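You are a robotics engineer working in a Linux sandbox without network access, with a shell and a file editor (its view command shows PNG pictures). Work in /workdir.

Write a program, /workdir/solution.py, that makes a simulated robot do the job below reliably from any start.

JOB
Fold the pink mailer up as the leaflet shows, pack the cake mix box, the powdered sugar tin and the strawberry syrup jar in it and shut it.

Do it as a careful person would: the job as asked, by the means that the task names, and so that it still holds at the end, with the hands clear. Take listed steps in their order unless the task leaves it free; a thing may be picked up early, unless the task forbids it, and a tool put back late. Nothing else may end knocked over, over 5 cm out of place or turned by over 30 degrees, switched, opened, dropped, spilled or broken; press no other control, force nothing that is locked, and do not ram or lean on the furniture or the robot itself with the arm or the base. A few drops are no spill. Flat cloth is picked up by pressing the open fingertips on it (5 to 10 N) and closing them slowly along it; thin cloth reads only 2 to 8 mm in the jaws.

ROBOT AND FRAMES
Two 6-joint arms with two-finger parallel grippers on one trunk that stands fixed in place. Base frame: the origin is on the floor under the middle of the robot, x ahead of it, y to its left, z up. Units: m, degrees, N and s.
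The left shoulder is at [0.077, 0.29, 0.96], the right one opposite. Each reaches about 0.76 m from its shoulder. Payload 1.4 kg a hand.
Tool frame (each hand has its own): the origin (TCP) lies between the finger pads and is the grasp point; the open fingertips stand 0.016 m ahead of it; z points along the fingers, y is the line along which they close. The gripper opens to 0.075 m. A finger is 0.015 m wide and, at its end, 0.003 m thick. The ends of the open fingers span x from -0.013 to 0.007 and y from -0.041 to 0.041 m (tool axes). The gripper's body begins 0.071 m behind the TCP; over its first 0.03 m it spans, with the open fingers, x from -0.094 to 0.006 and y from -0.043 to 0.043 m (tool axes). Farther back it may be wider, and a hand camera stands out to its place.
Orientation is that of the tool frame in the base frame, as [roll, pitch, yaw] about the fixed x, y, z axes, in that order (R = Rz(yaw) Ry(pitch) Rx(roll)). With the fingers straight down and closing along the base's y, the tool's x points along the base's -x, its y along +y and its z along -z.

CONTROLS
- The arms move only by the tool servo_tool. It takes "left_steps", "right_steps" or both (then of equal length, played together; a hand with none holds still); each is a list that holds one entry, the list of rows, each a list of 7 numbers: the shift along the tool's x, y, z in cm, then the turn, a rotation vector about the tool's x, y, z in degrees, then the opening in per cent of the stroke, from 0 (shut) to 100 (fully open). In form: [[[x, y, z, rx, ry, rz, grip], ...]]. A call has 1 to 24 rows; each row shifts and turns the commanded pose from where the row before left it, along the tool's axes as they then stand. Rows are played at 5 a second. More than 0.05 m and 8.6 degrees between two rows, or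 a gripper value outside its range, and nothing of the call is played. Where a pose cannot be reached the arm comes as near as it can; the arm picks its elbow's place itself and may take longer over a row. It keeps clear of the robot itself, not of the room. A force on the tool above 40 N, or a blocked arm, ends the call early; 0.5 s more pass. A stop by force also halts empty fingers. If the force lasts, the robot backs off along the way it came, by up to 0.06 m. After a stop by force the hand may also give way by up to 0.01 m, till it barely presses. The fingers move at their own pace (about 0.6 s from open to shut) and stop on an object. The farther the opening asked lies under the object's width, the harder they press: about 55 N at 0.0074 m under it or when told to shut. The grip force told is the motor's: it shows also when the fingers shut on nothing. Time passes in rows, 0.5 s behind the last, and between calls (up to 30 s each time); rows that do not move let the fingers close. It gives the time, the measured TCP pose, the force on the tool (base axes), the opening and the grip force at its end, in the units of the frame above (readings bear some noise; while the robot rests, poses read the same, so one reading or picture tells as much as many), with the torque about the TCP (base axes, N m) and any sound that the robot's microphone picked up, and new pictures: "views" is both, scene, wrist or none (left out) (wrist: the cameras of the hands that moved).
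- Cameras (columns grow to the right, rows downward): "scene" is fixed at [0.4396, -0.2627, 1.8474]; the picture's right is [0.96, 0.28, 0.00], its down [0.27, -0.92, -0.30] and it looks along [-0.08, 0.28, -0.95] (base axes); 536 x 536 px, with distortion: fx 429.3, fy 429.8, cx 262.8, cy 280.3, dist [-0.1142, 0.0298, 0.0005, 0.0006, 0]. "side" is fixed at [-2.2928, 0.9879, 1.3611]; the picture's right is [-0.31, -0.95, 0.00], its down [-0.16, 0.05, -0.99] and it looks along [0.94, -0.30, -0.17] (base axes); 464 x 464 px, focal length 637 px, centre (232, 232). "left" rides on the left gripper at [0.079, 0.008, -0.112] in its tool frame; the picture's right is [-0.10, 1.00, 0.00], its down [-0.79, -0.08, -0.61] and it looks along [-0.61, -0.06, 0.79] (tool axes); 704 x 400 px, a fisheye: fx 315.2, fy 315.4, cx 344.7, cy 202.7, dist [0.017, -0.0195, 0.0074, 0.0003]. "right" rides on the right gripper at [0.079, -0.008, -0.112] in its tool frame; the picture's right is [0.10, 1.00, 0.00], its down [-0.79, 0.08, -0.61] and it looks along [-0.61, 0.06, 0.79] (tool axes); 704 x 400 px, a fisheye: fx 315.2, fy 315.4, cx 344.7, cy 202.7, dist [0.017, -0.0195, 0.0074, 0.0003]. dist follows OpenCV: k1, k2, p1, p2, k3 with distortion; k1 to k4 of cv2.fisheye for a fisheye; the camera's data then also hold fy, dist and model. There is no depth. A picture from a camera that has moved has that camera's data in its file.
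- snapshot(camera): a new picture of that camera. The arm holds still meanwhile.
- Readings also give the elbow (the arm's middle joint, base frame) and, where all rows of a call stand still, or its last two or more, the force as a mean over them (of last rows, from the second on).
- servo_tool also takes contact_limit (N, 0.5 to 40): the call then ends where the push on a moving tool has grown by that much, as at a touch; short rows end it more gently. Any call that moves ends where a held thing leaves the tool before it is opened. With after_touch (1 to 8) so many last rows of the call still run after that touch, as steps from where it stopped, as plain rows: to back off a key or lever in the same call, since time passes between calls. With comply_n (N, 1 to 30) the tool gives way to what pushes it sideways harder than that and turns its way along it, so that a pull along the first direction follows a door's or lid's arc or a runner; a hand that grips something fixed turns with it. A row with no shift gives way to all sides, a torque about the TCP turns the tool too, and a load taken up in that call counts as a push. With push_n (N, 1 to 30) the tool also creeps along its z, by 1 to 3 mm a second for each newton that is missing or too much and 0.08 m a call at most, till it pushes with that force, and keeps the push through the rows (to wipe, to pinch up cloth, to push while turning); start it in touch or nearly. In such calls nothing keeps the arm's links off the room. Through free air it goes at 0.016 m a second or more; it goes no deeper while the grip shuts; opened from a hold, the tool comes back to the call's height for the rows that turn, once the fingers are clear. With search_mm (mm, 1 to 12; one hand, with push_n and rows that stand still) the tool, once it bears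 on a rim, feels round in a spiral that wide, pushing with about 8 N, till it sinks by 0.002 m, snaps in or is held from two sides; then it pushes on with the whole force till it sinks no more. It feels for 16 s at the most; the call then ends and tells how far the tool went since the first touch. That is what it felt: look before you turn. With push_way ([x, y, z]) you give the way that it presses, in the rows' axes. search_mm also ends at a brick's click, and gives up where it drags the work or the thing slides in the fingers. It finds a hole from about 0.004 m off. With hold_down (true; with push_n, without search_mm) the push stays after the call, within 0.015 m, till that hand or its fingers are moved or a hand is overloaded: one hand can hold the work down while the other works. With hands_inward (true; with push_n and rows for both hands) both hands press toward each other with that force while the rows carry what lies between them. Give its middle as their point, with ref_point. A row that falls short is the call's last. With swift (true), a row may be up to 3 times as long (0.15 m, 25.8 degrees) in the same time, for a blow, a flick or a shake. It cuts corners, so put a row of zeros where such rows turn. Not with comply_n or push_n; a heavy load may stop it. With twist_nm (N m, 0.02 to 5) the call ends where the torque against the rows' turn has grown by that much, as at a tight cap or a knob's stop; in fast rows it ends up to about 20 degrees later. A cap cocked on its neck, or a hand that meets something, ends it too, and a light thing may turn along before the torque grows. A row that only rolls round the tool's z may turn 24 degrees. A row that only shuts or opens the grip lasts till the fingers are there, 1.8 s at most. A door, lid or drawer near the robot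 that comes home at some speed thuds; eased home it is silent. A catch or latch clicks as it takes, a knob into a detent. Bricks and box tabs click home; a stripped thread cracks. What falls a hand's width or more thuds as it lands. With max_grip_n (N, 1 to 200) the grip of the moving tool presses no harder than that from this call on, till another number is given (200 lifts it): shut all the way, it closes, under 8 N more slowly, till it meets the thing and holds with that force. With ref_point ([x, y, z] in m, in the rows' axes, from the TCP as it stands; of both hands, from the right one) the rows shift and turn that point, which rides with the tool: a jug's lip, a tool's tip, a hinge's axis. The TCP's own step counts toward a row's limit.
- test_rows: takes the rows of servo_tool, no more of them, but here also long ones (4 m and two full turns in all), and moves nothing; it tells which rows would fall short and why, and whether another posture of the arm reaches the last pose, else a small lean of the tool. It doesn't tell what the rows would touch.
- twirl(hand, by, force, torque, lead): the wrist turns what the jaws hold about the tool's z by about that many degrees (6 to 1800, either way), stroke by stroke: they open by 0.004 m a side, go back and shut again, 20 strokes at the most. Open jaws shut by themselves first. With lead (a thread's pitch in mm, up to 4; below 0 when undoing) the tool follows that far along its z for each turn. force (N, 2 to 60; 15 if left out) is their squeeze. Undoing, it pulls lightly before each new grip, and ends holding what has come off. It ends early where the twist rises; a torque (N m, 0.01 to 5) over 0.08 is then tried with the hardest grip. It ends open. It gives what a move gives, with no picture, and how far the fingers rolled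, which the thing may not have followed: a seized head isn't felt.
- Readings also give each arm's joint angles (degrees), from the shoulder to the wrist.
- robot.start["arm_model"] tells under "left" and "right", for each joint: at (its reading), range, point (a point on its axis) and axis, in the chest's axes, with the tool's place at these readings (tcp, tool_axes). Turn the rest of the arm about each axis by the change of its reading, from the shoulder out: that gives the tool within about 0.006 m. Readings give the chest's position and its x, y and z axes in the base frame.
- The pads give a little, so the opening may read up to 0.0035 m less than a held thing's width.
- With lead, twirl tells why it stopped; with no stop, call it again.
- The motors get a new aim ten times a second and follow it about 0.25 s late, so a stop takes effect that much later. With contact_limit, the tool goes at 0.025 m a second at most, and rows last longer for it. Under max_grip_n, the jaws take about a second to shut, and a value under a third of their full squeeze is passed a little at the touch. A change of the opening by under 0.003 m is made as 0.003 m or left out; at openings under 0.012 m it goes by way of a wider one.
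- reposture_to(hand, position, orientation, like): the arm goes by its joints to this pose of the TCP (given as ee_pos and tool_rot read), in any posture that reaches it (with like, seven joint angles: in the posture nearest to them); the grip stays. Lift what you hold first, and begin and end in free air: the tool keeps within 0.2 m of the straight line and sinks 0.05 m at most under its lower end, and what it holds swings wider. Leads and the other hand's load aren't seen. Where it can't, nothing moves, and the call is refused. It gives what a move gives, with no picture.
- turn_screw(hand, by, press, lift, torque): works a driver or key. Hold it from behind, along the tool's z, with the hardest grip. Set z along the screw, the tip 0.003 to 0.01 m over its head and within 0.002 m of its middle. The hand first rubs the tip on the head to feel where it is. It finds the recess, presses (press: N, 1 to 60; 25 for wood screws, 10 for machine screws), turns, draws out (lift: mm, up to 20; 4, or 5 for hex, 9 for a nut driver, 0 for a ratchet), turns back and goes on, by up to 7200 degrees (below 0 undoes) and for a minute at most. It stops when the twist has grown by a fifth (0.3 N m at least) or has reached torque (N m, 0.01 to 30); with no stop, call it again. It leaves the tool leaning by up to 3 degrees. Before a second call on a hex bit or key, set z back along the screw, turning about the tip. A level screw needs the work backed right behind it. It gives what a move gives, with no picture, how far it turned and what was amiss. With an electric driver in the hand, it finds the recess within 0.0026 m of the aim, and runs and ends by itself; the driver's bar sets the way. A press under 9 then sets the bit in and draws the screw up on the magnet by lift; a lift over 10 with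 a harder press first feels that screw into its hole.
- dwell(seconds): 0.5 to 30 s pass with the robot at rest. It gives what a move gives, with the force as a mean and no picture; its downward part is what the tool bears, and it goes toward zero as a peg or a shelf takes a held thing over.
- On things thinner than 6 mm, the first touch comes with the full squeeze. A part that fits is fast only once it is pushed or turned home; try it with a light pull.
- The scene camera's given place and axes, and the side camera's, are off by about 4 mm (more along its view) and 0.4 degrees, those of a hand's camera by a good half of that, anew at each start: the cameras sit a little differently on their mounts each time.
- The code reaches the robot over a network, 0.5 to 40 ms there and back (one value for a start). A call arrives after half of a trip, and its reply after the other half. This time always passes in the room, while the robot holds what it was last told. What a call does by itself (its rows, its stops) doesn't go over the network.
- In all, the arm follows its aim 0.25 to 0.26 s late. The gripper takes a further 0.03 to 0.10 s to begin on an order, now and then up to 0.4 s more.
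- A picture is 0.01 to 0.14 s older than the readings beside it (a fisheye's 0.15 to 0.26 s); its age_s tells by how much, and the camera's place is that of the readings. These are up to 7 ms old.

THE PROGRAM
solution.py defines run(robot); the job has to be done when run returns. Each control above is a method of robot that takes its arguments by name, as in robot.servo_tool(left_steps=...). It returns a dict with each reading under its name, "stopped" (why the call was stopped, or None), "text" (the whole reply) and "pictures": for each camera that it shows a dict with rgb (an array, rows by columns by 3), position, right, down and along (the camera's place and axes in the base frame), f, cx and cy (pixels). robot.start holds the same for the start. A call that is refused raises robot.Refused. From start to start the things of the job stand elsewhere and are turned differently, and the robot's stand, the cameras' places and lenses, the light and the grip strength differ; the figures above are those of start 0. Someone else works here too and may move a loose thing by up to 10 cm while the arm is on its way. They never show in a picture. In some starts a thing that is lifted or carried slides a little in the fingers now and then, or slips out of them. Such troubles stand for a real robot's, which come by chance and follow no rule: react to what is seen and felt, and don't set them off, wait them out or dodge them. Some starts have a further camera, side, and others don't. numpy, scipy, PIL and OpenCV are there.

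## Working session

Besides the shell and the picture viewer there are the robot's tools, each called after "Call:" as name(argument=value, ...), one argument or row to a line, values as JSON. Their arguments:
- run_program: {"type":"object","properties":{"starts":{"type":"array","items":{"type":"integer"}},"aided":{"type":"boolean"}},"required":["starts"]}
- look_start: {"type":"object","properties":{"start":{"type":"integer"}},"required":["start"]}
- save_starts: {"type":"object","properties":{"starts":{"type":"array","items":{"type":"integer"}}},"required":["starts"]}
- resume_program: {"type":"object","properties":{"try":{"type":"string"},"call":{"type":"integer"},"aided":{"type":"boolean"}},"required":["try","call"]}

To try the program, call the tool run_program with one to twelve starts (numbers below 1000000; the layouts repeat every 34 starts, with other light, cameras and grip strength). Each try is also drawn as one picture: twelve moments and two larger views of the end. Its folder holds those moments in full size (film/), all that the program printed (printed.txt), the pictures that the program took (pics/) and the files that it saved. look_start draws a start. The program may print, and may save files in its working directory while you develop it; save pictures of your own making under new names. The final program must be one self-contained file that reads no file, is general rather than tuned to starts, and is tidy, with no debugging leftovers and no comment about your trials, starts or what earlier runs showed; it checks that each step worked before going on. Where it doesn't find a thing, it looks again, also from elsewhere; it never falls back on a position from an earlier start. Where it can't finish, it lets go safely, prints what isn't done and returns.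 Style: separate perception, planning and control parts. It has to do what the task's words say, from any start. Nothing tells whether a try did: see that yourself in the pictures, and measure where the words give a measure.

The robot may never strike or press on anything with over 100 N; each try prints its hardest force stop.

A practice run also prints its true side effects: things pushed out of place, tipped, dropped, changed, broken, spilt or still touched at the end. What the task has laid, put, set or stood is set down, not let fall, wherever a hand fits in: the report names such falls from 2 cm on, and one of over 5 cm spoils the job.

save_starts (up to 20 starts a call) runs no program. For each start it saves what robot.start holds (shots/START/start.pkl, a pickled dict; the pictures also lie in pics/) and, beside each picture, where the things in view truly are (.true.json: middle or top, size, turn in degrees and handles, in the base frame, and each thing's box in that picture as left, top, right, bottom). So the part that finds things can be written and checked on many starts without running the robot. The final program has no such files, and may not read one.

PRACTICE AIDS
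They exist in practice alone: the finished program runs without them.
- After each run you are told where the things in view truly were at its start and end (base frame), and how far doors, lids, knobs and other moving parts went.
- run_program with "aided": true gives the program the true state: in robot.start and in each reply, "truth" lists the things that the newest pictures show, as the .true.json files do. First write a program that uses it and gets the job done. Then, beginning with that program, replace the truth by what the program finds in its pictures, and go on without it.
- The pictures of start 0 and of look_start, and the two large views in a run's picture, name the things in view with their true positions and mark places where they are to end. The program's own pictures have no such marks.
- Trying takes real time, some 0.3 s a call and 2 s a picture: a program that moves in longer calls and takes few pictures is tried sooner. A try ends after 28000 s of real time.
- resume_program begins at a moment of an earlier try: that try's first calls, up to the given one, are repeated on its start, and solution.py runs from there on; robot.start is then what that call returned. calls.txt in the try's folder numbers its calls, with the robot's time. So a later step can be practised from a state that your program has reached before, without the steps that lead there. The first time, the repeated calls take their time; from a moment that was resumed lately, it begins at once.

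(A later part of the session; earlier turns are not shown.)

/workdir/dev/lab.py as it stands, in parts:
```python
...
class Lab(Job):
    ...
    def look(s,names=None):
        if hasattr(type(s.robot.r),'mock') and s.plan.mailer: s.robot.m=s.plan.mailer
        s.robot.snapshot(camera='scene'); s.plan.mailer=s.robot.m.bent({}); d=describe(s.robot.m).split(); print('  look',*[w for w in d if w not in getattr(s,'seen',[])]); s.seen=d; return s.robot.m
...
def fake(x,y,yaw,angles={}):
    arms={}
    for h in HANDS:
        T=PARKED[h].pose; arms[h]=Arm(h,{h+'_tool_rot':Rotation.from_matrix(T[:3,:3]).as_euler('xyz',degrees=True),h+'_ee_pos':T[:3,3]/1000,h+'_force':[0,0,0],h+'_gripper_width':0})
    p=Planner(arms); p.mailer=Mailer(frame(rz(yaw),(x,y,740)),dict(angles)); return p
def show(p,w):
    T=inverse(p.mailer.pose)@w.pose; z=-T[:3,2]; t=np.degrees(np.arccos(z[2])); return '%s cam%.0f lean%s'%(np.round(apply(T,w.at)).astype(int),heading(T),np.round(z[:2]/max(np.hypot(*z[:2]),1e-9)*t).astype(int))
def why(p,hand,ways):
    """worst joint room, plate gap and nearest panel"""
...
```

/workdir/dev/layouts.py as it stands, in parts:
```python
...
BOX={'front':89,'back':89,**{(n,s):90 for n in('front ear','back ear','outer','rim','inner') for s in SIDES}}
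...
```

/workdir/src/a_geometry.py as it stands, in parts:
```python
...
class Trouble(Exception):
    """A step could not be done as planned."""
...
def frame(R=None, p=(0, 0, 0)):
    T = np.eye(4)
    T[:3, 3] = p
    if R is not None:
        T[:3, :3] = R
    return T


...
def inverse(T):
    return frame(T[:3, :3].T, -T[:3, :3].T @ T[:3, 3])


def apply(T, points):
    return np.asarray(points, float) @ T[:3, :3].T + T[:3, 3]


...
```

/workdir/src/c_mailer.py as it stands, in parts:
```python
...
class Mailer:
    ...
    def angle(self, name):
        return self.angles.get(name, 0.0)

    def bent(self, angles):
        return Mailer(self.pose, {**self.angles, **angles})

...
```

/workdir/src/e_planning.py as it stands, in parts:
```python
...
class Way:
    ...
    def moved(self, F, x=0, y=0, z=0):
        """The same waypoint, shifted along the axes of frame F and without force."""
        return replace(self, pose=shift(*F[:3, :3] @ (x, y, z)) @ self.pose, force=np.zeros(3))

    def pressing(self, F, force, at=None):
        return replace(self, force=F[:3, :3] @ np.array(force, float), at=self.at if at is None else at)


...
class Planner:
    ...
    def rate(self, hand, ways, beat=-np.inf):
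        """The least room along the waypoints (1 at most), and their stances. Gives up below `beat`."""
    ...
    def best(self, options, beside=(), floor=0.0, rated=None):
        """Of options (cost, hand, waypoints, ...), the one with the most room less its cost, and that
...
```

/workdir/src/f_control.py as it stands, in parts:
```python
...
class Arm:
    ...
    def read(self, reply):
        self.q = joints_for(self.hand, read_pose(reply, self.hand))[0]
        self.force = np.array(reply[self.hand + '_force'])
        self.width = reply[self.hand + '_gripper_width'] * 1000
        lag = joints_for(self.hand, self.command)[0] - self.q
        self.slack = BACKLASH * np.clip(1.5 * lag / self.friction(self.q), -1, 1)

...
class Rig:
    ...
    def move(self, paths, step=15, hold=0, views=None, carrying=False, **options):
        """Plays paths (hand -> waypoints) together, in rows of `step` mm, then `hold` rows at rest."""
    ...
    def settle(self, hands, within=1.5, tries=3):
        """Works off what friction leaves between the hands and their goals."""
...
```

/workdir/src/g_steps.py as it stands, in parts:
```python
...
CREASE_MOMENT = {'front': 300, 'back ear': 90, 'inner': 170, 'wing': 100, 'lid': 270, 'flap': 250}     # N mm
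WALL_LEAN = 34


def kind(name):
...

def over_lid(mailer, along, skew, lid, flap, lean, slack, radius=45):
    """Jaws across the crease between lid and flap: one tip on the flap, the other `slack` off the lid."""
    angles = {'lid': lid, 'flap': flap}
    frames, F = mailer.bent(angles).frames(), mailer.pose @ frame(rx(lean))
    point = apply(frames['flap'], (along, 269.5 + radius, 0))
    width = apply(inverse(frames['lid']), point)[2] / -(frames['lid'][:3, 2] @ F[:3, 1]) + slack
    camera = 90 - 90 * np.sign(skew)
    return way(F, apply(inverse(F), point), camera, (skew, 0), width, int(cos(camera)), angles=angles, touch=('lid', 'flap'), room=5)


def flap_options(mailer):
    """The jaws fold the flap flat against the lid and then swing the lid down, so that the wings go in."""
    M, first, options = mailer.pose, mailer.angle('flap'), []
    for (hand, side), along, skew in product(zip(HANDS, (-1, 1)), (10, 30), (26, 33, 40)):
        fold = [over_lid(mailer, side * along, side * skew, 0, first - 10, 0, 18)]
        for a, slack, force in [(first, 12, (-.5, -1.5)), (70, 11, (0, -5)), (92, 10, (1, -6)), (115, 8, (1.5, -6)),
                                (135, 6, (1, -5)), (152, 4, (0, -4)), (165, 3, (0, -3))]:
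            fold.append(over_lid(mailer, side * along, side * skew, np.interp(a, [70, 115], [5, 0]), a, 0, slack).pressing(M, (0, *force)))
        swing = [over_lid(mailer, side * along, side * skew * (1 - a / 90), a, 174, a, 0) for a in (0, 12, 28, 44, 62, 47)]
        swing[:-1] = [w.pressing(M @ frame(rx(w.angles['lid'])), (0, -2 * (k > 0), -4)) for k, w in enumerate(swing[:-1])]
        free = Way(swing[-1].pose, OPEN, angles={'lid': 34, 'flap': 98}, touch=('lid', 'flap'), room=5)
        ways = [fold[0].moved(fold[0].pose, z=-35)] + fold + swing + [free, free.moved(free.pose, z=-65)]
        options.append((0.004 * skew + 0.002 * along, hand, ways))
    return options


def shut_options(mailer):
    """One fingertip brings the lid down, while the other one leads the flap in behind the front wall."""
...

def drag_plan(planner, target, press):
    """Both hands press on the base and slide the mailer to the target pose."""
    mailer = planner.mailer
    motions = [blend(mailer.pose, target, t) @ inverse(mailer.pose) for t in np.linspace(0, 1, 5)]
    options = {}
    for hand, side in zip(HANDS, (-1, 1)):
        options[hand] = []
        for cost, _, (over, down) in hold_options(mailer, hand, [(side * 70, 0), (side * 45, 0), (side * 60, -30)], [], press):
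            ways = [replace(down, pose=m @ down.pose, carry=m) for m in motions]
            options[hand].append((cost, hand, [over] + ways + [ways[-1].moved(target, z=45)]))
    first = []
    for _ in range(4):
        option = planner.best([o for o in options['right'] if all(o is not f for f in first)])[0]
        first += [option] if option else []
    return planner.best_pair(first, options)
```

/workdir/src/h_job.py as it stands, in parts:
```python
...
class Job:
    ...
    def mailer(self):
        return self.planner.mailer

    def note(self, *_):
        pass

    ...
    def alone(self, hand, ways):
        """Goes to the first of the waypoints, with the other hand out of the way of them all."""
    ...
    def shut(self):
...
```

```bash
cd /workdir; cat src/h_job.py; ls dev tools; cat dev/lab.py dev/layouts.py; cat solution.py; cat tools/dry.py tools/build.py tools/log
```

```text
# ---------------------------------------------------------------------------------------------
# The steps of the job
# ---------------------------------------------------------------------------------------------

class Job:
    def __init__(self, rig):
        self.rig, self.arms, self.move = rig, rig.arms, rig.move
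        self.planner = Planner(rig.arms)

    @property
    def mailer(self):
        return self.planner.mailer

    def note(self, *_):
        pass

    def go(self, goals, **options):
        self.move(self.planner.route(goals), step=40, **options)

    def alone(self, hand, ways):
        """Goes to the first of the waypoints, with the other hand out of the way of them all."""
        other = self.arms[OTHER[hand]]
        stances = self.planner.rate(hand, ways)[1]
        goals = {hand: ways[0]}
        if arms_gap(stances, [Stance(other, other.goal)]) < 3:
            goals[other.hand] = PARKED[other.hand]
        self.go(goals)

    def pinch_lift(self, name, places, tops=(50, 40, 32), press=18, squeeze=12):
        """Takes a flat panel from crease to edge and tips it up, so that its edge stays off the table."""
        option, value = self.planner.best(pinch_lift_options(self.mailer, name, places, tops))
        if not option:
            raise Trouble(f'no hand reaches the {name}')
        _, hand, ways, top = option
        arm, down, E = self.arms[hand], ways[1], self.mailer.crease(name)
        self.note('pinch %s %.2f top %d' % (name, value, top), down)
        self.alone(hand, ways)
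        self.move({hand: [down.moved(E, z=9)]})
        self.rig.settle([hand])
        self.note('above', E, hand)
        inner = np.sign(down.at[1])
        self.move({hand: [down, down.pressing(E, (0, 0, -0.6 * press), tip(8 * inner)),
                          down.pressing(E, (0, 0, -press), tip(inner * down.width / 3))]}, step=6)
        self.note('down', E, hand)
        held = self.rig.grip(hand, 0, squeeze)
        at = tip(inner * held / 2)
        place = apply(inverse(E) @ arm.pose(), at)
        self.note('shut %s' % place, E, hand)
        pivot = E @ shift(place[0], place[1], CARD)

        def rolled(angle, force):
            pose = pivot @ frame(rx(-angle)) @ inverse(pivot) @ down.pose
            return Way(pose).pressing(E, (0, 0, -force), tip(inner * (held / 2 + 8)))

        self.move({hand: [rolled(a, np.interp(a, [20, 60], [press, 0.6 * press])) for a in np.linspace(5, top, 4)]}, step=14, hold=2)
        self.note('top', E, hand)
        kept = arm.width > PANELS[name].length - 14
        self.move({hand: [rolled(0.45 * top, 0.5 * press), rolled(0.4 * top, 0)]}, step=20)
        self.rig.grip(hand, min(OPEN, held + 8), hold=0)
        self.move({hand: [replace(rolled(0.3 * top, 0), width=min(OPEN, held + 8)).moved(E, z=60)]}, step=20)
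        self.mailer.angles[name] = 0.57 * (top - 12) * kept
        return kept

    def scoop(self, name, places, last, holds, press):
        """Folds a lifted panel well past upright while the other hand holds the blank down."""
        options, value = scoop_plan(self.planner, name, places, last, holds, press)
        if not options:
            raise Trouble(f'the hands do not reach the {name}')
        (_, hand, ways, _), (_, other, holding) = options
        E = self.mailer.crease(name)
        self.note('scoop %s %.2f' % (name, value), ways[2], holding[1])
        self.go({hand: ways[0], other: holding[0]})
        hold = holding[2]
        self.move({hand: [ways[1].moved(E, z=8)], other: [hold.moved(E, z=9)]})
        self.rig.settle([hand], 2)
        self.note('above', E, hand, other)
        self.move({hand: [ways[1]], other: [hold, hold.pressing(E, (0, 0, -press))]}, step=8)
        self.move({hand: [ways[1].moved(E, y=7), ways[2]]}, step=8)
        self.note('touch', E, hand, other)

        def against(w):
            return replace(hold, force=np.r_[-0.6 * w.force[:2], -press])

        for part in (ways[3:6], ways[6:]):
            self.move({hand: part, other: [against(w) for w in part]}, step=12, hold=4 * (part[-1] is ways[-1]), views='scene')
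            self.note('fold', E, hand, other)
        back = [w.moved(E) for w in ways[:1:-1] if w.angles[name] > 0.42 * last]
        self.move({hand: back + [back[-1].moved(E, y=-8, z=50)], other: [hold.pressing(E, (0, 0, -8))]}, step=25)
        self.move({other: [hold, holding[0]]}, step=20)
        self.mailer.angles[name] = 0.59 * (last - 12)

    def front_ear(self, side, wall=86, last=160):
        options, value = front_ear_plan(self.planner, side, wall, last)
        if not options:
            raise Trouble('the hands do not reach a front ear')
        (_, hand, ways), (_, other, holding) = options
        M = self.mailer.pose
        self.note('front ear %d %.2f' % (side, value), ways[2], ways[-2], holding[1])
        self.go({hand: ways[0], other: holding[0]})
        self.move({hand: [ways[1]], other: [holding[1]]})
        self.rig.settle([other], 2)
        self.rig.grip(other, 0, 30)
        self.move({other: [replace(holding[1], width=0).pressing(M, (0, 0, -6))]})
        self.note('clamped', M, hand, other)
        for part in (ways[2:7], ways[7:-1]):
            self.move({hand: part}, step=15, hold=4 * (part[-1] is ways[-2]), views='scene')
            self.note('sweep', M, hand, other)
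        self.move({hand: [w.moved(M) for w in ways[-3:-7:-1]] + [ways[-6].moved(M, z=55)]}, step=25)
        self.move({other: [replace(holding[1], width=0)]})
        self.rig.grip(other, 50)
        self.move({other: [holding[0]]}, step=20)
        self.mailer.angles['front ear', side] = 0.59 * (last - 12)

    def crank(self, side, squeeze=9):
        hand = HANDS[side > 0]
        option, value = self.planner.best(crank_options(self.mailer, hand, side), floor=-1)
        if not option:
            raise Trouble('the hand does not reach a back ear')
        _, _, ways, count = option
        M, arm = self.mailer.pose, self.arms[hand]
        self.note('crank %d %.2f' % (side, value), ways[2], ways[count - 1], ways[-1])
        self.alone(hand, ways)
        self.move({hand: [ways[1]]})
        self.rig.settle([hand], 2)
        self.rig.grip(hand, 0, hold=1)
        self.note('gripped', M, hand)
        shut = [replace(w, width=0) for w in ways]
        self.move({hand: shut[2:count]}, step=14, views='scene')
        self.note('cranked', M, hand)
        drift = shift(*(apply(arm.pose(), tip()) - apply(arm.goal.pose, tip()))[:2])
        self.mailer.pose = M = drift @ M
        shut = [replace(w, pose=drift @ w.pose) for w in shut]
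        self.move({hand: [shut[count].pressing(M, (0, -1, -6))]}, views='scene')
        self.note('pressed', M, hand)
        self.rig.grip(hand, 0, squeeze, hold=2)
        for w in shut[count + 1:]:
            self.move({hand: [w]}, step=5, hold=2, views='scene')
            self.note('pin', M, hand)
        self.move({hand: [shut[-1]]}, hold=3, views='scene')
        self.note('stop', M, hand)
        self.rig.grip(hand, 0, hold=2)
        self.mailer.angles.update(ways[-1].angles)
        self.tilt_back(hand, 86)
        return hand

    def tilt_back(self, hand, angle):
        """Turns the hand that holds a back ear till the back wall stands at this angle."""
        arm, M = self.arms[hand], self.mailer.pose
        pose = M @ about(rx(angle - self.mailer.angle('back')), (0, 66.5, CARD / 2)) @ inverse(M) @ arm.pose()
        self.move({hand: [Way(pose).pressing(M, (0, 0, -8), apply(inverse(pose) @ M, (apply(inverse(M), pose[:3, 3])[0], 25, 0)))]}, step=6, views='scene')
        self.mailer.angles['back'] = angle
        self.note('tilted', M, hand)

    def back_ear(self, side, holder, last):
        """Bends a back ear that stands out too far inward again."""
        hand, keeper, name = OTHER[holder], self.arms[holder], ('back ear', side)
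        option, value = self.planner.best(back_ear_options(self.mailer, side, hand, last), [Stance(keeper, keeper.goal)], floor=-0.3)
        if not option:
            raise Trouble('the hand does not reach a back ear')
        ways, M = option[2], self.mailer.pose
        self.note('back ear %.2f' % value, ways[2], ways[-1])
        self.go({hand: ways[0]})
        self.move({hand: ways[1:]}, step=12, hold=2, views='scene')
        self.note('bent', M, hand)
        self.move({hand: [w.moved(M) for w in ways[:2:-1]] + [ways[3].moved(M, y=-30, z=50)]}, step=20)

    def roll(self, side, holder, press=14):
        """Rolls a side over its ears while the other hand holds the mailer down."""
        hand, keeper = OTHER[holder], self.arms[holder]
        option, value = self.planner.best(roll_options(self.mailer, side, hand), [Stance(keeper, keeper.goal)], floor=-0.5)
        if not option:
            raise Trouble('the hands do not reach a side')
        _, _, ways, count = option
        M = self.mailer.pose
        self.note('roll %d %.2f' % (side, value), ways[2], ways[-1])
        self.go({hand: ways[0]})
        self.move({hand: [ways[1]]})
        self.rig.settle([hand], 2)
        hold = replace(keeper.goal, at=apply(inverse(keeper.goal.pose) @ M, (-side * 85, 20, 0)))
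        for part in (ways[2:7], ways[7:count], ways[count:count + 3], ways[count + 3:-2]):
            self.move({hand: part, holder: [replace(hold, force=np.r_[-0.5 * w.force[:2], -press]) for w in part]},
                      step=8, views='scene', max_grip_n=200)
            self.note('roll', M, hand, holder)
        self.move({hand: [replace(ways[-3].moved(M, z=ways[-2].pose[2, 3] - ways[-3].pose[2, 3]), width=ways[-3].width), ways[-2]],
                   holder: [hold.pressing(M, (0, 0, -8))]}, step=4, hold=3, views='scene')
        self.note('closed', M, hand, holder)
        return self.seat(hand, side)

    def seat(self, hand, side):
        """Presses a rolled side down and squeezes it till both of its tabs click into their slots."""
        arm, clicks = self.arms[hand], self.rig.clicks
        off = apply(inverse(self.mailer.pose) @ arm.pose(), tip())[0] - side * 104.5
        self.mailer.pose = M = self.mailer.pose @ shift(off)
        for press in (19, 22, 25):
            self.move({hand: [astride(self.mailer, side, 15, 14, 3), astride(self.mailer, side, 13, 14, press)]}, step=4, hold=1)
            self.rig.grip(hand, 0, 6, hold=2)
            self.rig.grip(hand, 14, hold=2)
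            self.look()
            self.note('pressed', M, hand)
            if self.rig.clicks - clicks >= 2:
                break
        else:
            return False
        self.move({hand: [astride(self.mailer, side, 20, 30), astride(self.mailer, side, 13, 30, 20)]}, step=5, hold=1)
        self.move({hand: [astride(self.mailer, side, 25, 30)]})
        self.mailer.angles.update(arm.goal.angles)
        return True

    def pack(self, good):
        option, value = self.planner.best(pack_options(self.mailer, good), floor=0.3)
        if not option:
            option, value = fetch_plan(self.planner, good)
            if not option:
                raise Trouble(f'no hand reaches the {good.name}')
            good = self.transfer(good, option, value)
            option, value = self.planner.best(pack_options(self.mailer, good), floor=-0.3)
        return self.transfer(good, option, value)

    def transfer(self, good, option, value, squeeze=14):
        _, hand, (over, take, above, lower, put), source, target = option
        arm, M = self.arms[hand], self.mailer.pose
        self.note('pack %s %s %.2f' % (good.name, hand, value), take, put)
        self.alone(hand, option[2])
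        self.move({hand: [take.moved(source, z=12)]}, hold=1)
        self.rig.settle([hand], 3)
        self.move({hand: [take]}, step=6, hold=1)
        self.rig.settle([hand], 2)
        held = self.rig.grip(hand, 0, squeeze)
        self.note('taken', source, hand)
        self.planner.blocks.remove(good)
        slip = inverse(take.pose) @ arm.pose()
        above, lower, put = (replace(w, pose=w.pose @ slip, width=held) for w in (above, lower, put))
        arm.weight = WEIGHT[good.name]
        self.move({hand: [replace(take.moved(source, z=45), width=held)]}, carrying=True)
        arm.load = apply(inverse(take.pose), good.corners())
        self.go({hand: above}, carrying=True)
        self.move({hand: [lower]}, hold=1, carrying=True)
        self.rig.settle([hand], 2)
        self.move({hand: [put.moved(target, z=5)]}, step=8, hold=1, carrying=True)
        self.rig.settle([hand], 2)
        self.note('low', M, hand)
        self.move({hand: [put.moved(target, z=-1)]}, step=3, hold=1, carrying=True)
        self.note('put', M, hand)
        self.rig.grip(hand, option[2][-1].width)
        self.move({hand: [replace(w, width=arm.goal.width) for w in (lower, above)]})
        self.planner.blocks.append(good.at(target))
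        return self.planner.blocks[-1]

    def let_go(self, hand, width=30, height=60):
        """Takes the force off, opens the jaws and draws them back along the fingers."""
        arm = self.arms[hand]
        self.move({hand: [Way(arm.pose(), arm.goal.width)]})
        self.rig.grip(hand, width)
        self.move({hand: [arm.goal.moved(arm.goal.pose, z=-height)]})

    def carry(self, hand, target):
        """Slides the mailer, which the hand holds by a wall, to the target pose."""
        arm = self.arms[hand]
        grasp = inverse(self.mailer.pose) @ arm.pose()
        self.move({hand: [Way(blend(self.mailer.pose, target, t) @ shift(z=1) @ grasp) for t in np.linspace(0, 1, 5)] + [Way(target @ grasp)]}, step=12)
        self.mailer.pose = arm.pose() @ inverse(grasp)

    def wing(self, side):
        """Folds a wing flat onto the lid, so that it springs back no farther than upright."""
        options, value = wing_plan(self.planner, side)
        if not options:
            raise Trouble('the hands do not reach a wing')
        (_, hand, ways), (_, other, holding) = options
        M = self.mailer.pose
        self.note('wing %d %.2f' % (side, value), ways[2], holding[1])
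        self.go({hand: ways[0], other: holding[0]})
        self.move({hand: [ways[1]], other: [holding[1]]}, hold=1)
        self.rig.settle([other], 2)
        self.rig.grip(other, 0, 30)
        hold = self.arms[other].goal
        for part in (ways[2:5], ways[5:7], ways[7:9], ways[9:11], ways[11:-1]):
            self.move({hand: part, other: [replace(hold, force=np.r_[-0.5 * w.force[:2], -10]) for w in part]},
                      step=12, hold=3 * (part[-1] is ways[-2]), views='scene')
            self.note('sweep', M, hand, other)
        self.move({hand: [w.moved(M) for w in ways[-3:-6:-1]] + ways[-1:]}, step=20, views='scene')
        self.note('off', M, hand, other)
        self.move({other: [hold]})
        self.rig.grip(other, holding[0].width)
        self.move({other: [holding[0]]}, step=20)
        self.mailer.angles['wing', side] = 92

    def twist_flap(self):
        option, value = self.planner.best(twist_options(self.mailer))
        if not option:
< truncated lines 290-292 >
...ist %.2f' % value, ways[1], ways[-3])
        self.alone(hand, ways)
        self.move({hand: [ways[1]]}, hold=1)
        self.rig.settle([hand], 2)
        self.rig.grip(hand, 0)
        for part in (ways[2:5], ways[5:-2]):
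            self.move({hand: part}, step=15, hold=2, views='scene')
            self.note('twist', M, hand)
        self.move({hand: [w.moved(M) for w in ways[-4:-5:-1]] + [ways[-2]]}, step=20)
        self.rig.grip(hand, ways[-2].width)
        self.move({hand: ways[-1:]}, step=20)
        self.mailer.angles.update(ways[-1].angles)

    def fold_flap(self):
        option, value = self.planner.best(flap_options(self.mailer))
        if not option:
            raise Trouble('no hand reaches the flap')
        (_, hand, ways), M = option, self.mailer.pose
        fold, swing = ways[1:9], ways[9:-2]
        self.note('flap %.2f' % value, ways[1], ways[-2])
        self.alone(hand, ways)
        self.move({hand: fold}, step=10, views='scene')
        self.note('fold', M, hand)
        self.rig.grip(hand, 0, 40, hold=1)
        self.move({hand: swing}, step=12, views='scene')
        self.note('swing', M, hand)
        self.rig.grip(hand, OPEN)
        self.move({hand: ways[-1:]}, views='scene')
        self.note('free', M, hand)
        self.mailer.angles.update(ways[-1].angles)

    def shut(self):
        option, value = self.planner.best(shut_options(self.mailer))
        if not option:
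            raise Trouble('no hand reaches the lid')
        (_, hand, ways), M = option, self.mailer.pose
        self.note('shut %.2f' % value, ways[1], ways[5])
        self.alone(hand, ways)
        self.move({hand: [ways[1]]}, hold=1)
        self.rig.settle([hand], 2)
        for w in ways[2:-1] + [ways[-2].pressing(M, (0, 0, -15))]:
            self.move({hand: [w]}, step=8, hold=1, views='scene')
            self.note('tuck', M, hand)
        self.move({hand: [ways[-2].moved(M), ways[-1]]}, views='scene')
        self.note('off', M, hand)

    def drag(self, target, press=9):
        options, value = drag_plan(self.planner, target, press)
        if not options:
            raise Trouble('the hands do not reach the base')
        paths, M = {hand: ways for _, hand, ways in options}, self.mailer.pose
        self.note('drag %.2f' % value, *[ways[1] for ways in paths.values()])
        self.go({hand: ways[0] for hand, ways in paths.items()})
        self.move({hand: [ways[1].moved(M, z=8), ways[1].moved(M), ways[1]] for hand, ways in paths.items()}, step=10)
        for hand, ways in paths.items():
            along = ways[-2].pose[:3, 3] - ways[1].pose[:3, 3]
            pull = 0.3 * press * along / max(np.linalg.norm(along), 10)
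            paths[hand] = [replace(w, force=w.force + pull) for w in ways[2:-1]] + [ways[-2], ways[-2].moved(M), ways[-1]]
        self.move(paths, step=10)
        self.mailer.pose = target
dev:
__pycache__
body.py
core.py
flat.py
kin.py
lab.py
layouts.py
s29a.pkl
sk.py

tools:
__pycache__
build.py
cam.py
crop.py
dry.py
fitcol.py
fric.py
log
mont.py
packs.py
topall.py
import sys,os,pickle,glob,time,copy,traceback
sys.path[:0]=['/workdir/dev','/workdir/tools']
for f in sorted(glob.glob('/workdir/src/*.py')): exec(compile(open(f).read(),f,'exec'))
from PIL import Image
np.set_printoptions(precision=1,suppress=True,linewidth=190)
TN={'front wall':'front','back wall':'back','lid':'lid','front flap':'flap','flap':'flap','lid flap':'flap','tuck flap':'flap'}
for s_,n_ in((1,'right'),(-1,'left')):
    for a_,b_ in(('front ear',)*2,('back ear',)*2,('outer wall','outer'),('wall top','rim'),('inner wall','inner'),('lid wing','wing'),('wing','wing')): TN[n_+' '+a_]=(b_,s_)
def vec(v): return '('+','.join('%.0f'%x for x in v).replace('-0','0')+')'
def short(n): return n[:2] if isinstance(n,str) else 'lr'[n[1]>0]+'.'+''.join(w[:2] for w in n[0].split())
def true_mailer(things,old=None):
    T={t['name'].replace('pink mailer ',''):t for t in things}; ang=dict(old.angles) if old else {}
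    for k,t in T.items():
        if 'now' in t: ang[TN[k]]=t['now']
    A=[];B=[]
    for k,v in{'front wall':(0,-66.5),'back wall':(0,66.5),'right outer wall':(108.2,0),'left outer wall':(-108.2,0),'pink mailer':(0,0)}.items():
        if k in T: A.append(v); B.append(np.array(T[k].get('pivot',T[k]['centre'])[:2])*1000)
    if len(A)<2: return Mailer(old.pose,ang) if old else None
    A=np.array(A);B=np.array(B);a=A-A.mean(0);b=B-B.mean(0)
    th=np.degrees(np.arctan2((a[:,0]*b[:,1]-a[:,1]*b[:,0]).sum(),(a*b).sum()))
    return Mailer(frame(rz(th),[*(B.mean(0)-rz(th)[:2,:2]@A.mean(0)),740]),ang)
def describe(m): return 'M(%.0f,%.0f,%.1f) '%(*m.pose[:2,3],heading(m.pose))+' '.join('%s=%.0f'%(short(k),v) for k,v in m.angles.items() if abs(v)>1.5)
class Tap:
    """wraps robot: keeps truth, numbers calls, saves pictures with state"""
    def __init__(s,robot): s.r=robot; s.start=robot.start; s.Refused=robot.Refused; s.m=None; s.n=0; s.things={}; s.rig=None; s.note(robot.start)
    def note(s,r):
        s.last=r
        if r.get('truth'):
            s.m=true_mailer(r['truth'],s.m); s.things.update({t['name']:t for t in r['truth']})
    def __getattr__(s,k):
        def f(**a):
            r=getattr(s.r,k)(**a); s.n+=k not in('snapshot','test_rows'); s.note(r) if k!='test_rows' else 0
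            if k!='test_rows':
                if r['stopped'] or 'short' in r['text']: print('!!',r['t'],r['stopped'],[l[-110:] for l in r['text'].split('\n') if 'short' in l])
                for l in r['text'].split('\n'):
                    if any(k in l.lower() for k in('sound','hear','click','thud','microph')): print('    %.1f'%r['t'],l)
            return r
        return f
class LabRig(Rig):
    def _take(s,reply,hands):
        if reply['stopped']: print('   forces at stop',*[vec(reply[h+'_force']) for h in HANDS])
        try: Rig._take(s,reply,hands)
        finally:
            pickle.dump((s.arms,s.robot.m,s.robot.n,getattr(s,'extra',None)),open('st_%.1f.pkl'%reply['t'],'wb'))
class Lab(Job):
    def __init__(s,robot,run=None):
        sys.stdout=sys.stdout if hasattr(type(robot),'mock') else open('log.txt','w',buffering=1); s.robot=Tap(robot); s.rig=LabRig(s.robot)
        if run:
            t=robot.start['t']; f=min(glob.glob('/workdir/runs/%s_*/st_*.pkl'%run),key=lambda f:abs(float(f.split('st_')[-1][:-4])-t))
            s.rig.arms,s.robot.m,s.robot.n,s.rig.extra=pickle.load(open(f,'rb')); print('resume',t,f[-13:])
            if hasattr(type(robot),'mock'): robot.set(s.rig.arms); s.rig.reply=robot.start
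            for a in s.rig.arms.values(): a.read(robot.start); a.goal=Way(**a.goal.__dict__); a.__dict__.setdefault('holding',False); a.__dict__.setdefault('weight',0.); a.__dict__.setdefault('load',np.zeros((0,3)))
        Job.__init__(s,s.rig); s.plan=s.planner; s.look()
    def look(s,names=None):
        if hasattr(type(s.robot.r),'mock') and s.plan.mailer: s.robot.m=s.plan.mailer
        s.robot.snapshot(camera='scene'); s.plan.mailer=s.robot.m.bent({}); d=describe(s.robot.m).split(); print('  look',*[w for w in d if w not in getattr(s,'seen',[])]); s.seen=d; return s.robot.m
    def goods(s):
        G={}
        for n,k,sz in(('cake mix box','cake',(54,105,28)),('powdered sugar tin','tin',(55,55,28)),('strawberry syrup jar','jar',(45,45,43))):
            t=s.robot.things.get(n) or dict(centre={'cake':[.554,-.152,.766],'tin':[.616,-.219,.766],'jar':[.7,-.246,.773]}[k],yaw=55)
            G[k]=Block(k,frame(rz(t['yaw']+90),np.array(t['centre'])*1000-(0,0,sz[2]/2)),sz,k!='cake')
        return G
    def goto(s,goals,**k): s.move(s.plan.route(goals),step=40,**k)
    def note(s,tag,*a):
        if a and isinstance(a[0],Way): print(tag,' || '.join(show(s.plan,w) for w in a))
        else: s.say(tag,*a)
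    def say(s,tag,F=None,*hands):
        if hasattr(type(s.robot.r),'mock'): return
        F=s.plan.mailer.pose if F is None else F; o=''
        for h in hands:
            a=s.arms[h]; o+=' %s%s e%s F%s w%.1f'%(h[0].upper(),vec(apply(inverse(F)@a.pose(),a.goal.at)),vec(-a.miss()@F[:3,:3]),vec(a.force@F[:3,:3]),a.width)
        d=describe(s.robot.m).split(); seen=getattr(s,'seen',[]); s.seen=d
        print('%.1f'%s.rig.reply['t'],tag,o,'|',' '.join(w for w in d if w not in seen))
    def shot(s,name,cams=HANDS):
        for h in cams*(not hasattr(type(s.robot.r),'mock')):
            r=s.robot.snapshot(camera=h); a=s.arms[h]
            pickle.dump((r['pictures'][h],a.pose(),forward(h,a.q),a.errors,a.width,s.robot.m,{k:(b.pose(),b.width,b.q+b.offsets) for k,b in s.arms.items()}),open('shot_%s_%s.pkl'%(name,h),'wb'))
            Image.fromarray(r['pictures'][h]['rgb']).save('%s_%s.png'%(name,h))
    def calibrate(s):
        import flat,cam
        M=s.robot.m.pose.copy(); Mm=M.copy(); Mm[:3,3]/=1000; views={h:[] for h in HANDS}
        for it,(x,y,z,yaw,pit,rol) in enumerate([(360,160,870,29,0,0),(450,130,830,6,-17,6),(420,200,800,63,-11,-11),(330,130,810,69,-6,17),(300,200,860,6,-29,0),(420,170,850,-17,6,17)]):
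            s.goto({h:Way(frame(rz(-k*yaw)@ry(pit)@rx(-k*rol)@DOWN,[x,M[1,3]*.5+k*y,z])) for h,k in zip(HANDS,SIDES)},hold=2,views='wrist')
            for h,a in s.arms.items():
                c=cam.Cam(s.rig.reply['pictures'][h]); X=inverse(read_pose(s.rig.reply,h))@frame(c.R,c.p*1000)
                mount=lambda e:X@frame(turn(e[12:]),e[9:12]); U=a.pose()@mount(a.errors); c.R,c.p=U[:3,:3],U[:3,3]/1000
                T,g,_,_=flat.fit_cam(c,Mm); T[:3,3]*=1000
                if g.sum()>80: views[h].append((a.q-a.slack,T))
                pr=np.r_[[.06]*6,[20]*3,[2]*3,[.25]*3]; k=np.array([0,0,150])
                def f(e):
                    D=[inverse(a.pose_at(q,e)@mount(e))@T for q,T in views[h]]
                    return np.r_[np.ravel([np.r_[apply(d,k)-k,turn_vector(d[:3,:3])/.17] for d in D]),e/pr]
                o=least_squares(f,a.errors,loss='soft_l1',x_scale=pr); qg=a.joints(a.goal.pose)[0]; a.errors=o.x; a.goal=replace(a.goal,pose=a.pose_at(qg))
                if it==5: print(h,len(views[h]),np.sqrt((o.fun[:-15].reshape(-1,6)**2).mean(0)),np.degrees(o.x[:6]),o.x[6:])
def guarded(f):
    def run(robot):
        try: f(robot)
        except Exception: print(traceback.format_exc()[-700:])
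    return run
def fake(x,y,yaw,angles={}):
    arms={}
    for h in HANDS:
        T=PARKED[h].pose; arms[h]=Arm(h,{h+'_tool_rot':Rotation.from_matrix(T[:3,:3]).as_euler('xyz',degrees=True),h+'_ee_pos':T[:3,3]/1000,h+'_force':[0,0,0],h+'_gripper_width':0})
    p=Planner(arms); p.mailer=Mailer(frame(rz(yaw),(x,y,740)),dict(angles)); return p
def show(p,w):
    T=inverse(p.mailer.pose)@w.pose; z=-T[:3,2]; t=np.degrees(np.arccos(z[2])); return '%s cam%.0f lean%s'%(np.round(apply(T,w.at)).astype(int),heading(T),np.round(z[:2]/max(np.hypot(*z[:2]),1e-9)*t).astype(int))
def why(p,hand,ways):
    """worst joint room, plate gap and nearest panel"""
    o=[]
    for i,w in enumerate(ways):
        st=Stance(p.arms[hand],w); q=np.degrees(p.arms[hand].joints(w.pose)[0]); m=p.mailer.bent(w.angles)
        c=st.clearance(m,p.blocks,w.touch,1); who=''
        if c<12:
            hp=hand_points(w.width); pts=np.vstack([apply(w.pose,hp),st.true[HAND_BALLS:]]); rad=np.r_[np.zeros(len(hp)),RADII[HAND_BALLS:]]; b=(1e9,'')
            for k,(n,F) in enumerate(m.frames().items()):
                l=apply(inverse(F),pts); g=np.hypot((l[:,:2]@EDGES[k][:,:2].T+EDGES[k][:,2]).max(1).clip(0),l[:,2]-1.5)-rad
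                if n in w.touch or (w.touch and F[2,2]>.99 and abs(F[2,3]-740)<10): g[:2*len(FINGER)]=1e9
                j=g.argmin(); b=min(b,(g[j],short(n)+':'+(str(hp[j].astype(int).tolist()).replace(' ','') if j<len(hp) else 'B%d'%(j-len(hp)+HAND_BALLS))))
            who='%.0f'%c+(b[1] if b[0]-3<c+.5 else 'table')
        j=np.minimum(q-np.degrees(LOW),np.degrees(HIGH)-q).argmin()
        e=('j%d=%.0f/r%.0f'%(j,q[j],st.room) if st.room<7 else 'plate%.1f'%st.ease() if st.ease()<1 else '')
        if e or who: o.append('%d[%s %s]'%(i,e,who))
    return ' '.join(o)
def why2(p,hand,ways,other):
    b=Stance(p.arms[OTHER[hand]],other); o=[]
    for i,w in enumerate(ways):
        a=Stance(p.arms[hand],w); g=np.minimum(cdist(a.read,b.read),cdist(a.true,b.true))-RADII[:,None]-RADII
        if g.min()<12: o.append('%d[%.0f %d-%d]'%(i,g.min(),*np.unravel_index(g.argmin(),g.shape)))
    return ' '.join(o)
from lab import *
import json
BOX={'front':89,'back':89,**{(n,s):90 for n in('front ear','back ear','outer','rim','inner') for s in SIDES}}
def layout(s):
    T={}
    for f in glob.glob(f'/workdir/shots/{s}/pics/*.true.json'):
        J=json.load(open(f)); T.update({t['name']:t for t in (J if isinstance(J,list) else J['things'])})
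    G={k:Block(k,frame(rz(T[n]['yaw']+90),np.array(T[n]['centre'])*1000-(0,0,sz[2]/2)),sz,k!='cake') for n,k,sz in(('cake mix box','cake',(54,105,28)),('powdered sugar tin','tin',(55,55,28)),('strawberry syrup jar','jar',(45,45,43)))}
    a,b=G['cake'].pose[:3,3],G['jar'].pose[:3,3]
    return true_mailer(list(T.values())),G
def blank_points(m): return np.vstack([apply(m.pose,np.c_[p.outline,np.zeros(len(p.outline))]) for p in PANELS.values()])
def board(G): return Block('board',frame(G['cake'].pose[:3,:3],G['tin'].pose[:3,3])@frame(rz(-3),(0,-15,-12)),(260,160,12))
def table(m,G): return ConvexHull(np.vstack([blank_points(m),board(G).corners()])[:,:2]).equations
import sys; sys.path.insert(0,'/workdir/dev')
from layouts import *
@guarded
def run(robot):
    j=Lab(robot,'058'); j.planner.blocks=[]
    j.fold_flap(); j.look()
    j.shut(); j.look()
"""dry run of solution.py on an ideal robot: dry.py TIME_OF_RESUME"""
import sys,os; sys.path[:0]=['/workdir/dev','/workdir']; os.makedirs('/tmp/dry',exist_ok=True); os.chdir('/tmp/dry')
from lab import *
class Mock:
    mock=1
    class Refused(Exception): pass
    def __init__(s): s.T={h:PARKED[h].pose for h in HANDS}; s.w={h:0 for h in HANDS}; s.t=float(sys.argv[1]); s.start=s.r()
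    def set(s,arms): s.T={h:a.command for h,a in arms.items()}; s.start=s.r()
    def r(s):
        r={'t':s.t,'stopped':None,'text':'','pictures':{}}
        for h,T in s.T.items(): r.update({h+'_tool_rot':Rotation.from_matrix(T[:3,:3]).as_euler('xyz',degrees=True),h+'_ee_pos':T[:3,3]/1000,h+'_force':[0,0,0],h+'_grip_force':50,h+'_gripper_width':s.w[h]})
        return r
    def snapshot(s,**k): return s.r()
    def servo_tool(s,**k):
        for h in HANDS:
            for row in k.get(h+'_steps',[[]])[0]:
                s.T[h]=s.T[h]@frame(turn(row[3:6]),np.array(row[:3])*10); s.w[h]=row[6]*.00075 if row[6] or k.get('max_grip_n',200)>13 else .064
                n=len(k[h+'_steps'][0])
        s.t+=.5+.2*n; return s.r()
Rig.settle=lambda *a,**k:None
import solution; m=Mock(); solution.run(m); print('t',m.t)
import glob,sys
src='\n\n'.join(open(f).read() for f in sorted(glob.glob('/workdir/src/*.py')))
open('/workdir/dev/sol.py','w').write(src)
if len(sys.argv)>1: open('/workdir/solution.py','w').write(src)
#!/bin/bash
cat $(ls -d /workdir/runs/* | tail -1)/log.txt
```

```bash
cd /workdir; cat > /tmp/u.py <<'E'
import sys; sys.path.insert(0,'/workdir/dev')
from layouts import *
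p=fake(406,108,-88,{**BOX,('wing',1):91,('wing',-1):91,'lid':34,'flap':98})
for o in shut_options(p.mailer):
    print(o[1],'%.2f'%o[0],'%.2f'%p.rate(o[1],o[2])[0],why(p,o[1],o[2]))
o=shut_options(p.mailer)[0]
for w in o[2]: print(show(p,w),w.width)
E
python3 /tmp/u.py; ls runs | tail -14; cat runs/059*/log.txt runs/060*/log.txt runs/061*/log.txt
```

```text
left 0.02 -5.26 0[j3=125/r-37 ] 1[j3=121/r-33 ] 5[ 11fr:[-16,-23,8]]
left 0.08 -4.81 0[j3=122/r-34 ] 1[j3=106/r-18 ] 5[ 10fr:[3,-23,8]]
left 0.14 -2.04 0[j3=102/r-14 ] 1[j3=93/r-5 ] 5[j2=78/r7 10fr:[3,-25,0]]
left 0.06 -5.38 0[j3=126/r-38 ] 1[j3=122/r-34 ] 5[ 11fr:[-16,-23,8]]
left 0.12 -4.31 0[j3=118/r-30 ] 1[j3=104/r-16 ] 5[ 10fr:[3,-23,8]]
left 0.18 -2.12 0[j3=103/r-15 ] 1[j3=94/r-6 ] 5[j2=81/r4 10fr:[3,-25,0]]
right 0.02 -18.07 0[j3=116/r-127 ] 1[j3=114/r-116 ] 2[j3=100/r-50 ] 5[ 11fr:[-16,23,8]]
right 0.08 -13.28 0[j3=109/r-93 ] 1[j3=106/r-82 ] 2[j3=91/r-11 ] 5[ 10fr:[3,23,8]]
right 0.14 -7.57 0[j3=101/r-53 ] 1[j3=97/r-41 ] 5[ 10fr:[3,25,0]]
right 0.06 -16.47 0[j3=117/r-115 ] 1[j3=114/r-105 ] 2[j3=100/r-38 ] 5[ 11fr:[-16,23,8]]
right 0.12 -11.88 0[j3=110/r-83 ] 1[j3=107/r-72 ] 2[j3=92/r-11 ] 5[ 10fr:[3,23,8]]
right 0.18 -6.39 0[j3=102/r-45 ] 1[j3=99/r-33 ] 5[ 10fr:[3,25,0]]
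[-10  17 208] cam180 lean[ 0 27] 40.07792356397317
[-10  17 173] cam180 lean[ 0 27] 40.07792356397317
[-10  -1 162] cam180 lean[0 5] 38.837753977876204
[-10 -17 147] cam180 lean[  0 -42] 36.32970415031846
[-10 -27 134] cam180 lean[  0 -51] 36.32970415031846
[-10 -35 119] cam180 lean[  0 -58] 37.03065685362271
[-10 -37 113] cam180 lean[  0 -13] 40.33797793216803
[-10 -42  97] cam180 lean[  0 -10] 43.54925855802211
[-10 -44  76] cam180 lean[  0 -17] 46.024450023873186
[-10 -44 146] cam180 lean[  0 -17] 46.024450023873186
048_start16
049_start16
050_start16
051_start16
052_start16
053_start16
054_start16
055_start16
056_start16
057_start16
058_start16
059_start16
060_start16
061_start16
resume 646.6 /st_646.5.pkl
  look M(406,108,-87.8) fr=90 l.ou=90 l.frea=90 ba=90 r.frea=90 r.ou=90 l.ri=89 l.baea=90 r.ri=90 r.baea=90 l.in=91 r.in=89 l.wi=91 r.wi=89 fl=35
lid 0.60 [-10  51 246] cam180 lean[-40   0] || [-10 -48  77] cam179 lean[-8 -5]
657.0 fold  L(-13,29,238) e(-3,-1,-2) F(0,3,1) w39.2 | M(406,108,-87.7) ba=91 li=6 fl=41
658.4 fold  L(-17,11,203) e(-7,-6,0) F(-2,-1,8) w55.6 | li=14 fl=80
659.8 fold  L(-15,31,170) e(-5,-4,-4) F(0,-1,4) w40.0 | ba=90 li=3 fl=139
661.3 fold  L(-15,52,161) e(-5,-2,-1) F(-1,-3,3) w17.6 | fl=163
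664.6 swing  L(-13,42,157) e(-3,-5,0) F(-1,3,4) w8.4 | M(406,107,-87.7) ba=91 li=12 fl=172
667.3 swing  L(-12,2,131) e(-2,-4,-3) F(-1,-2,4) w8.4 | M(404,107,-86.7) li=43
!! 669.8 None [" as the arm can: row 1 (row 1: the arm can't take that pose from this posture; short by 0.0 m and 3.0 degrees)"]
 line 186, in grip
    self.move({hand: [arm.goal]}, hold=hold, max_grip_n=force)
    ~~~~~~~~~^^^^^^^^^^^^^^^^^^^^^^^^^^^^^^^^^^^^^^^^^^^^^^^^^
  File "/workdir/src/f_control.py", line 141, in move
    self._take(self.robot.servo_tool(**{hand + '_steps': [r] for hand, r in rows.items()}, **options), paths)
    ~~~~~~~~~~^^^^^^^^^^^^^^^^^^^^^^^^^^^^^^^^^^^^^^^^^^^^^^^^^^^^^^^^^^^^^^^^^^^^^^^^^^^^^^^^^^^^^^^^^^^^^^^
  File "/workdir/dev/lab.py", line 42, in _take
    try: Rig._take(s,reply,hands)
         ~~~~~~~~~^^^^^^^^^^^^^^^
  File "/workdir/src/f_control.py", line 169, in _take
    raise Stopped(reply['stopped'] or 'a pose could not be reached')
lab.Stopped: a pose could not be reached

resume 667.3 /st_667.3.pkl
  look M(404,107,-86.7) fr=90 l.ou=90 l.frea=90 ba=91 r.frea=90 r.ou=90 l.ri=89 l.baea=90 r.ri=90 r.baea=90 l.in=91 r.in=89 l.wi=91 li=43 r.wi=89 fl=172
[-39.    5.   51.2  -6.3  13.5  59.2]
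["left joints allow a turn about the tool's z of: [50.0, -190.0]"] [38.4, 2.8, 0.0, 139.5, -5.4, 102.5, -59.6] 0.0084
["left hand out of reach, approached as far as the arm can: row 1 (row 1: the arm can't take that pose from this posture; short by 0.0 m and 3.0 degrees)", "left joints allow a turn about the tool's z of: [50.0, -190.0]"] [38.3, 2.7, 0.0, 139.4, -5.8, 102.7, -59.6] 0.0128
["left joints allow a turn about the tool's z of: [50.0, -190.0]"] [38.3, 2.7, 0.0, 139.4, -5.8, 102.8, -59.6] 0.0128
["left joints allow a turn about the tool's z of: [50.0, -190.0]"] [38.5, 2.7, 0.0, 142.8, -11.7, 102.9, -59.5] 0.0128
resume 667.3 /st_667.3.pkl
  look M(404,107,-86.7) fr=90 l.ou=90 l.frea=90 ba=91 r.frea=90 r.ou=90 l.ri=89 l.baea=90 r.ri=90 r.baea=90 l.in=91 r.in=89 l.wi=91 li=43 r.wi=89 fl=172
669.0 tuck  L(-12,-18,125) e(-2,-2,-2) F(-3,0,0) w23.6 | M(391,104,-88.3) li=40 fl=156
670.4 tuck  L(-13,-45,123) e(-3,-5,-5) F(1,2,0) w32.8 | M(372,104,-88.3) li=37 fl=148
671.8 tuck  L(-14,-46,113) e(-4,1,3) F(-1,0,5) w33.2 | M(371,104,-88.0) li=43 fl=149
673.6 tuck  L(-13,-46,99) e(-3,8,9) F(0,0,4) w37.2 | M(371,105,-87.8) li=47
676.4 tuck  L(-9,-33,126) e(1,7,9) F(-1,0,2) w44.8 | M(358,103,-86.1) li=46 fl=136
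678.3 tuck  L(-9,-37,111) e(1,7,7) F(0,0,4) w54.8 | li=58 fl=124
679.9 tuck  L(-9,-40,96) e(1,8,20) F(-1,-6,13) w55.6 | ba=88 li=73 fl=122
681.4 tuck  L(-9,-41,92) e(1,7,16) F(1,-5,23) w56.8 | M(359,103,-86.0) ba=87 li=76 fl=120
684.0 off  L(-8,-46,147) e(2,2,1) F(0,-1,0) w54.4 | M(358,103,-85.7) ba=91 li=44 fl=102
  look
```

```bash
cd /workdir; python3 - <<'E'
s=open('src/g_steps.py').read()
i=s.index('def flap_options'); k=s.index('def drag_plan')
new='''def lid_ways(mailer, along, skew, start, tuck=115):
    """The jaws bend the flap under the lid, swing the lid down by it and lead the flap in behind the front
    wall. Then the lower fingertip comes off, and the upper one takes the lid home."""
    M, first = mailer.pose, mailer.angle('flap')
    fold = [over_lid(mailer, along, skew, 0, first - 10, 0, 18)]
    for lid, flap, slack, force in [(3, first, 12, (-.5, -1.5)), (0.35 * start, 70, 11, (0, -5)), (0.6 * start, 92, 8, (0, -6)),
                                    (0.85 * start, 108, 3, (0, -5)), (start, tuck + 2, 0, (0, -4.5))]:
        fold.append(over_lid(mailer, along, skew, lid, flap, 0, slack).pressing(M, (0, *force)))
    spot = apply(inverse(mailer.bent(fold[-1].angles).frames()['lid']) @ fold[-1].pose, fold[-1].at * (1, -1, 1))

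    def on_lid(lid, flap, gap, press):
        angles = {'lid': lid, 'flap': flap}
        frames = mailer.bent(angles).frames()
        upper = apply(inverse(M) @ frames['lid'], spot)
        lower = apply(inverse(M) @ frames['flap'], (along, 269.5 + np.interp(gap, [0, 25], [FLAP_GRIP, 12]), -gap))
        _, y, z = upper - lower
        F = M @ frame(rx(np.degrees(np.arctan2(z, y))), upper)
        w = way(F, (0, 0, 0), 90 - 90 * np.sign(skew), (skew * np.interp(lid, [start, 90], [1, 0.4]), 0), np.hypot(y, z), -np.sign(skew),
                angles=angles, touch=('lid', 'flap'), room=4)
        return w.pressing(M, (0, 0, -press), w.at * (1, gap > 0, 1))

    swing = [on_lid(*state) for state in [(start + 12, tuck, 0, 3.5), (47, tuck, 0, 3), (57, tuck, 0, 2.8), (66, tuck - 2, 0, 2.8)]]
    home = [on_lid(*state) for state in [(68, 103, 0.1, 2.8), (70, 103, 14, 3), (79, 97, 24, 3.2), (90, 90, 25, 3.5)]]
    return [fold[0].moved(fold[0].pose, z=-35)] + fold + swing + home + [home[-1].moved(M, z=70)]


def lid_options(mailer):
    return [(0.004 * skew + 0.002 * along + 0.01 * (24 - start), hand, lid_ways(mailer, side * along, side * skew, start))
            for (hand, side), along, skew, start in product(zip(HANDS, (-1, 1)), (5, 30), (26, 33, 40), (24, 16))]


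'''
s=s[:i]+new+s[k:]
s=s.replace("lean, slack, radius=45):","lean, slack):").replace("(along, 269.5 + radius, 0))\n    width","(along, 269.5 + FLAP_GRIP, 0))\n    width").replace("WALL_LEAN = 34\n","WALL_LEAN = 34\nFLAP_GRIP = 41      # how far from its crease the flap is pushed\n")
open('src/g_steps.py','w').write(s)
s=open('src/h_job.py').read()
i=s.index('    def fold_flap'); k=s.index('    def drag')
new='''    def shut(self):
        option, value = self.planner.best(lid_options(self.mailer))
        if not option:
            raise Trouble('no hand reaches the lid')
        (_, hand, ways), M = option, self.mailer.pose
        self.note('shut %.2f' % value, ways[1], ways[6], ways[10], ways[-2])
        self.alone(hand, ways)
        self.move({hand: [ways[1]]}, hold=1, max_grip_n=200)
        self.rig.settle([hand], 2)
        for part in [ways[2:5], ways[5:7], ways[7:9]] + [[w] for w in ways[9:-1] + [ways[-2].pressing(M, (0, 0, -15))]]:
            self.move({hand: part}, step=8, hold=1, views='scene')
            self.note('tuck', M, hand)
        self.move({hand: [ways[-2].moved(M), ways[-1]]}, views='scene')
        self.note('off', M, hand)

'''
s=s[:i]+new+s[k:]
open('src/h_job.py','w').write(s)
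E
cat > /tmp/u.py <<'E'
import sys; sys.path.insert(0,'/workdir/dev')
from layouts import *
p=fake(406,108,-88,{**BOX,('wing',1):91,('wing',-1):91,'lid':0,'flap':35})
for o in lid_options(p.mailer)[:12]:
    print(o[1],'%.2f'%o[0],'%.2f'%p.rate(o[1],o[2])[0],why(p,o[1],o[2]))
o=lid_options(p.mailer)[4]
for w in o[2]: print(show(p,w),'%.1f'%w.width,w.angles)
E
python3 /tmp/u.py
cat > solution.py <<'E'
import sys; sys.path.insert(0,'/workdir/dev')
from layouts import *
@guarded
def run(robot):
    j=Lab(robot,'058'); j.planner.blocks=[]
    j.shut(); j.look(); j.robot.dwell(seconds=5); j.look()
E
```

```text
left 0.11 -0.90 0[j3=94/r-6 ] 1[j3=83/r5 ] 11[ 7fr:[3,-27,16]]
left 0.19 -0.90 0[j3=94/r-6 ] 1[j3=83/r5 ] 11[ 7fr:[3,-26,16]]
left 0.14 0.15 0[j3=87/r1 ] 11[ 7fr:[3,-27,16]]
left 0.22 0.15 0[j3=87/r1 ] 11[ 7fr:[3,-26,16]]
left 0.17 0.92 0[j3=82/r6 ] 11[ 7fr:[3,-27,16]]
left 0.25 0.92 0[j3=82/r6 ] 11[ 7fr:[3,-26,16]]
left 0.16 -0.81 0[j3=94/r-6 ] 1[j3=83/r5 ] 11[ 7fr:[3,-27,16]]
left 0.24 -0.81 0[j3=94/r-6 ] 1[j3=83/r5 ] 11[ 7fr:[3,-26,16]]
left 0.19 -0.04 0[j3=88/r-0 ] 11[ 7fr:[3,-27,16]]
left 0.27 -0.04 0[j3=88/r-0 ] 11[ 7fr:[3,-26,16]]
left 0.22 0.54 0[j3=84/r4 ] 11[ 7fr:[3,-27,16]]
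left 0.30 0.54 0[j3=84/r4 ] 11[ 7fr:[3,-26,16]]
[-27  55 269] cam180 lean[-40   0] 35.5 {'lid': 0, 'flap': 25}
[ -5  55 243] cam180 lean[-40   0] 35.5 {'lid': 0, 'flap': 25}
[ -5  40 238] cam180 lean[-40   0] 35.8 {'lid': 3, 'flap': 35}
[ -5  11 214] cam180 lean[-40   0] 50.8 {'lid': 8.399999999999999, 'flap': 70}
[ -5  -2 192] cam180 lean[-40   0] 51.7 {'lid': 14.399999999999999, 'flap': 92}
[ -5  -9 173] cam180 lean[-40   0] 46.4 {'lid': 20.4, 'flap': 108}
[ -5 -11 164] cam180 lean[-40   0] 42.1 {'lid': 24, 'flap': 117}
[ -5  -7 150] cam172 lean[-36  -9] 43.1 {'lid': 36, 'flap': 115}
[ -5 -21 134] cam167 lean[-32 -19] 43.1 {'lid': 47, 'flap': 115}
[ -5 -30 118] cam164 lean[-29 -29] 43.1 {'lid': 57, 'flap': 115}
[ -5 -36 102] cam164 lean[-27 -37] 44.2 {'lid': 66, 'flap': 113}
[ -5 -20 113] cam166 lean[-25 -33] 49.2 {'lid': 68, 'flap': 103}
[ -5 -22 110] cam174 lean[-23 -12] 52.1 {'lid': 70, 'flap': 103}
[ -5 -26  96] cam178 lean[-20  -5] 60.1 {'lid': 79, 'flap': 97}
[ -5 -29  78] cam177 lean[-16 -11] 61.7 {'lid': 90, 'flap': 90}
[ -5 -29 148] cam177 lean[-16 -11] 61.7 {'lid': 90, 'flap': 90}
```

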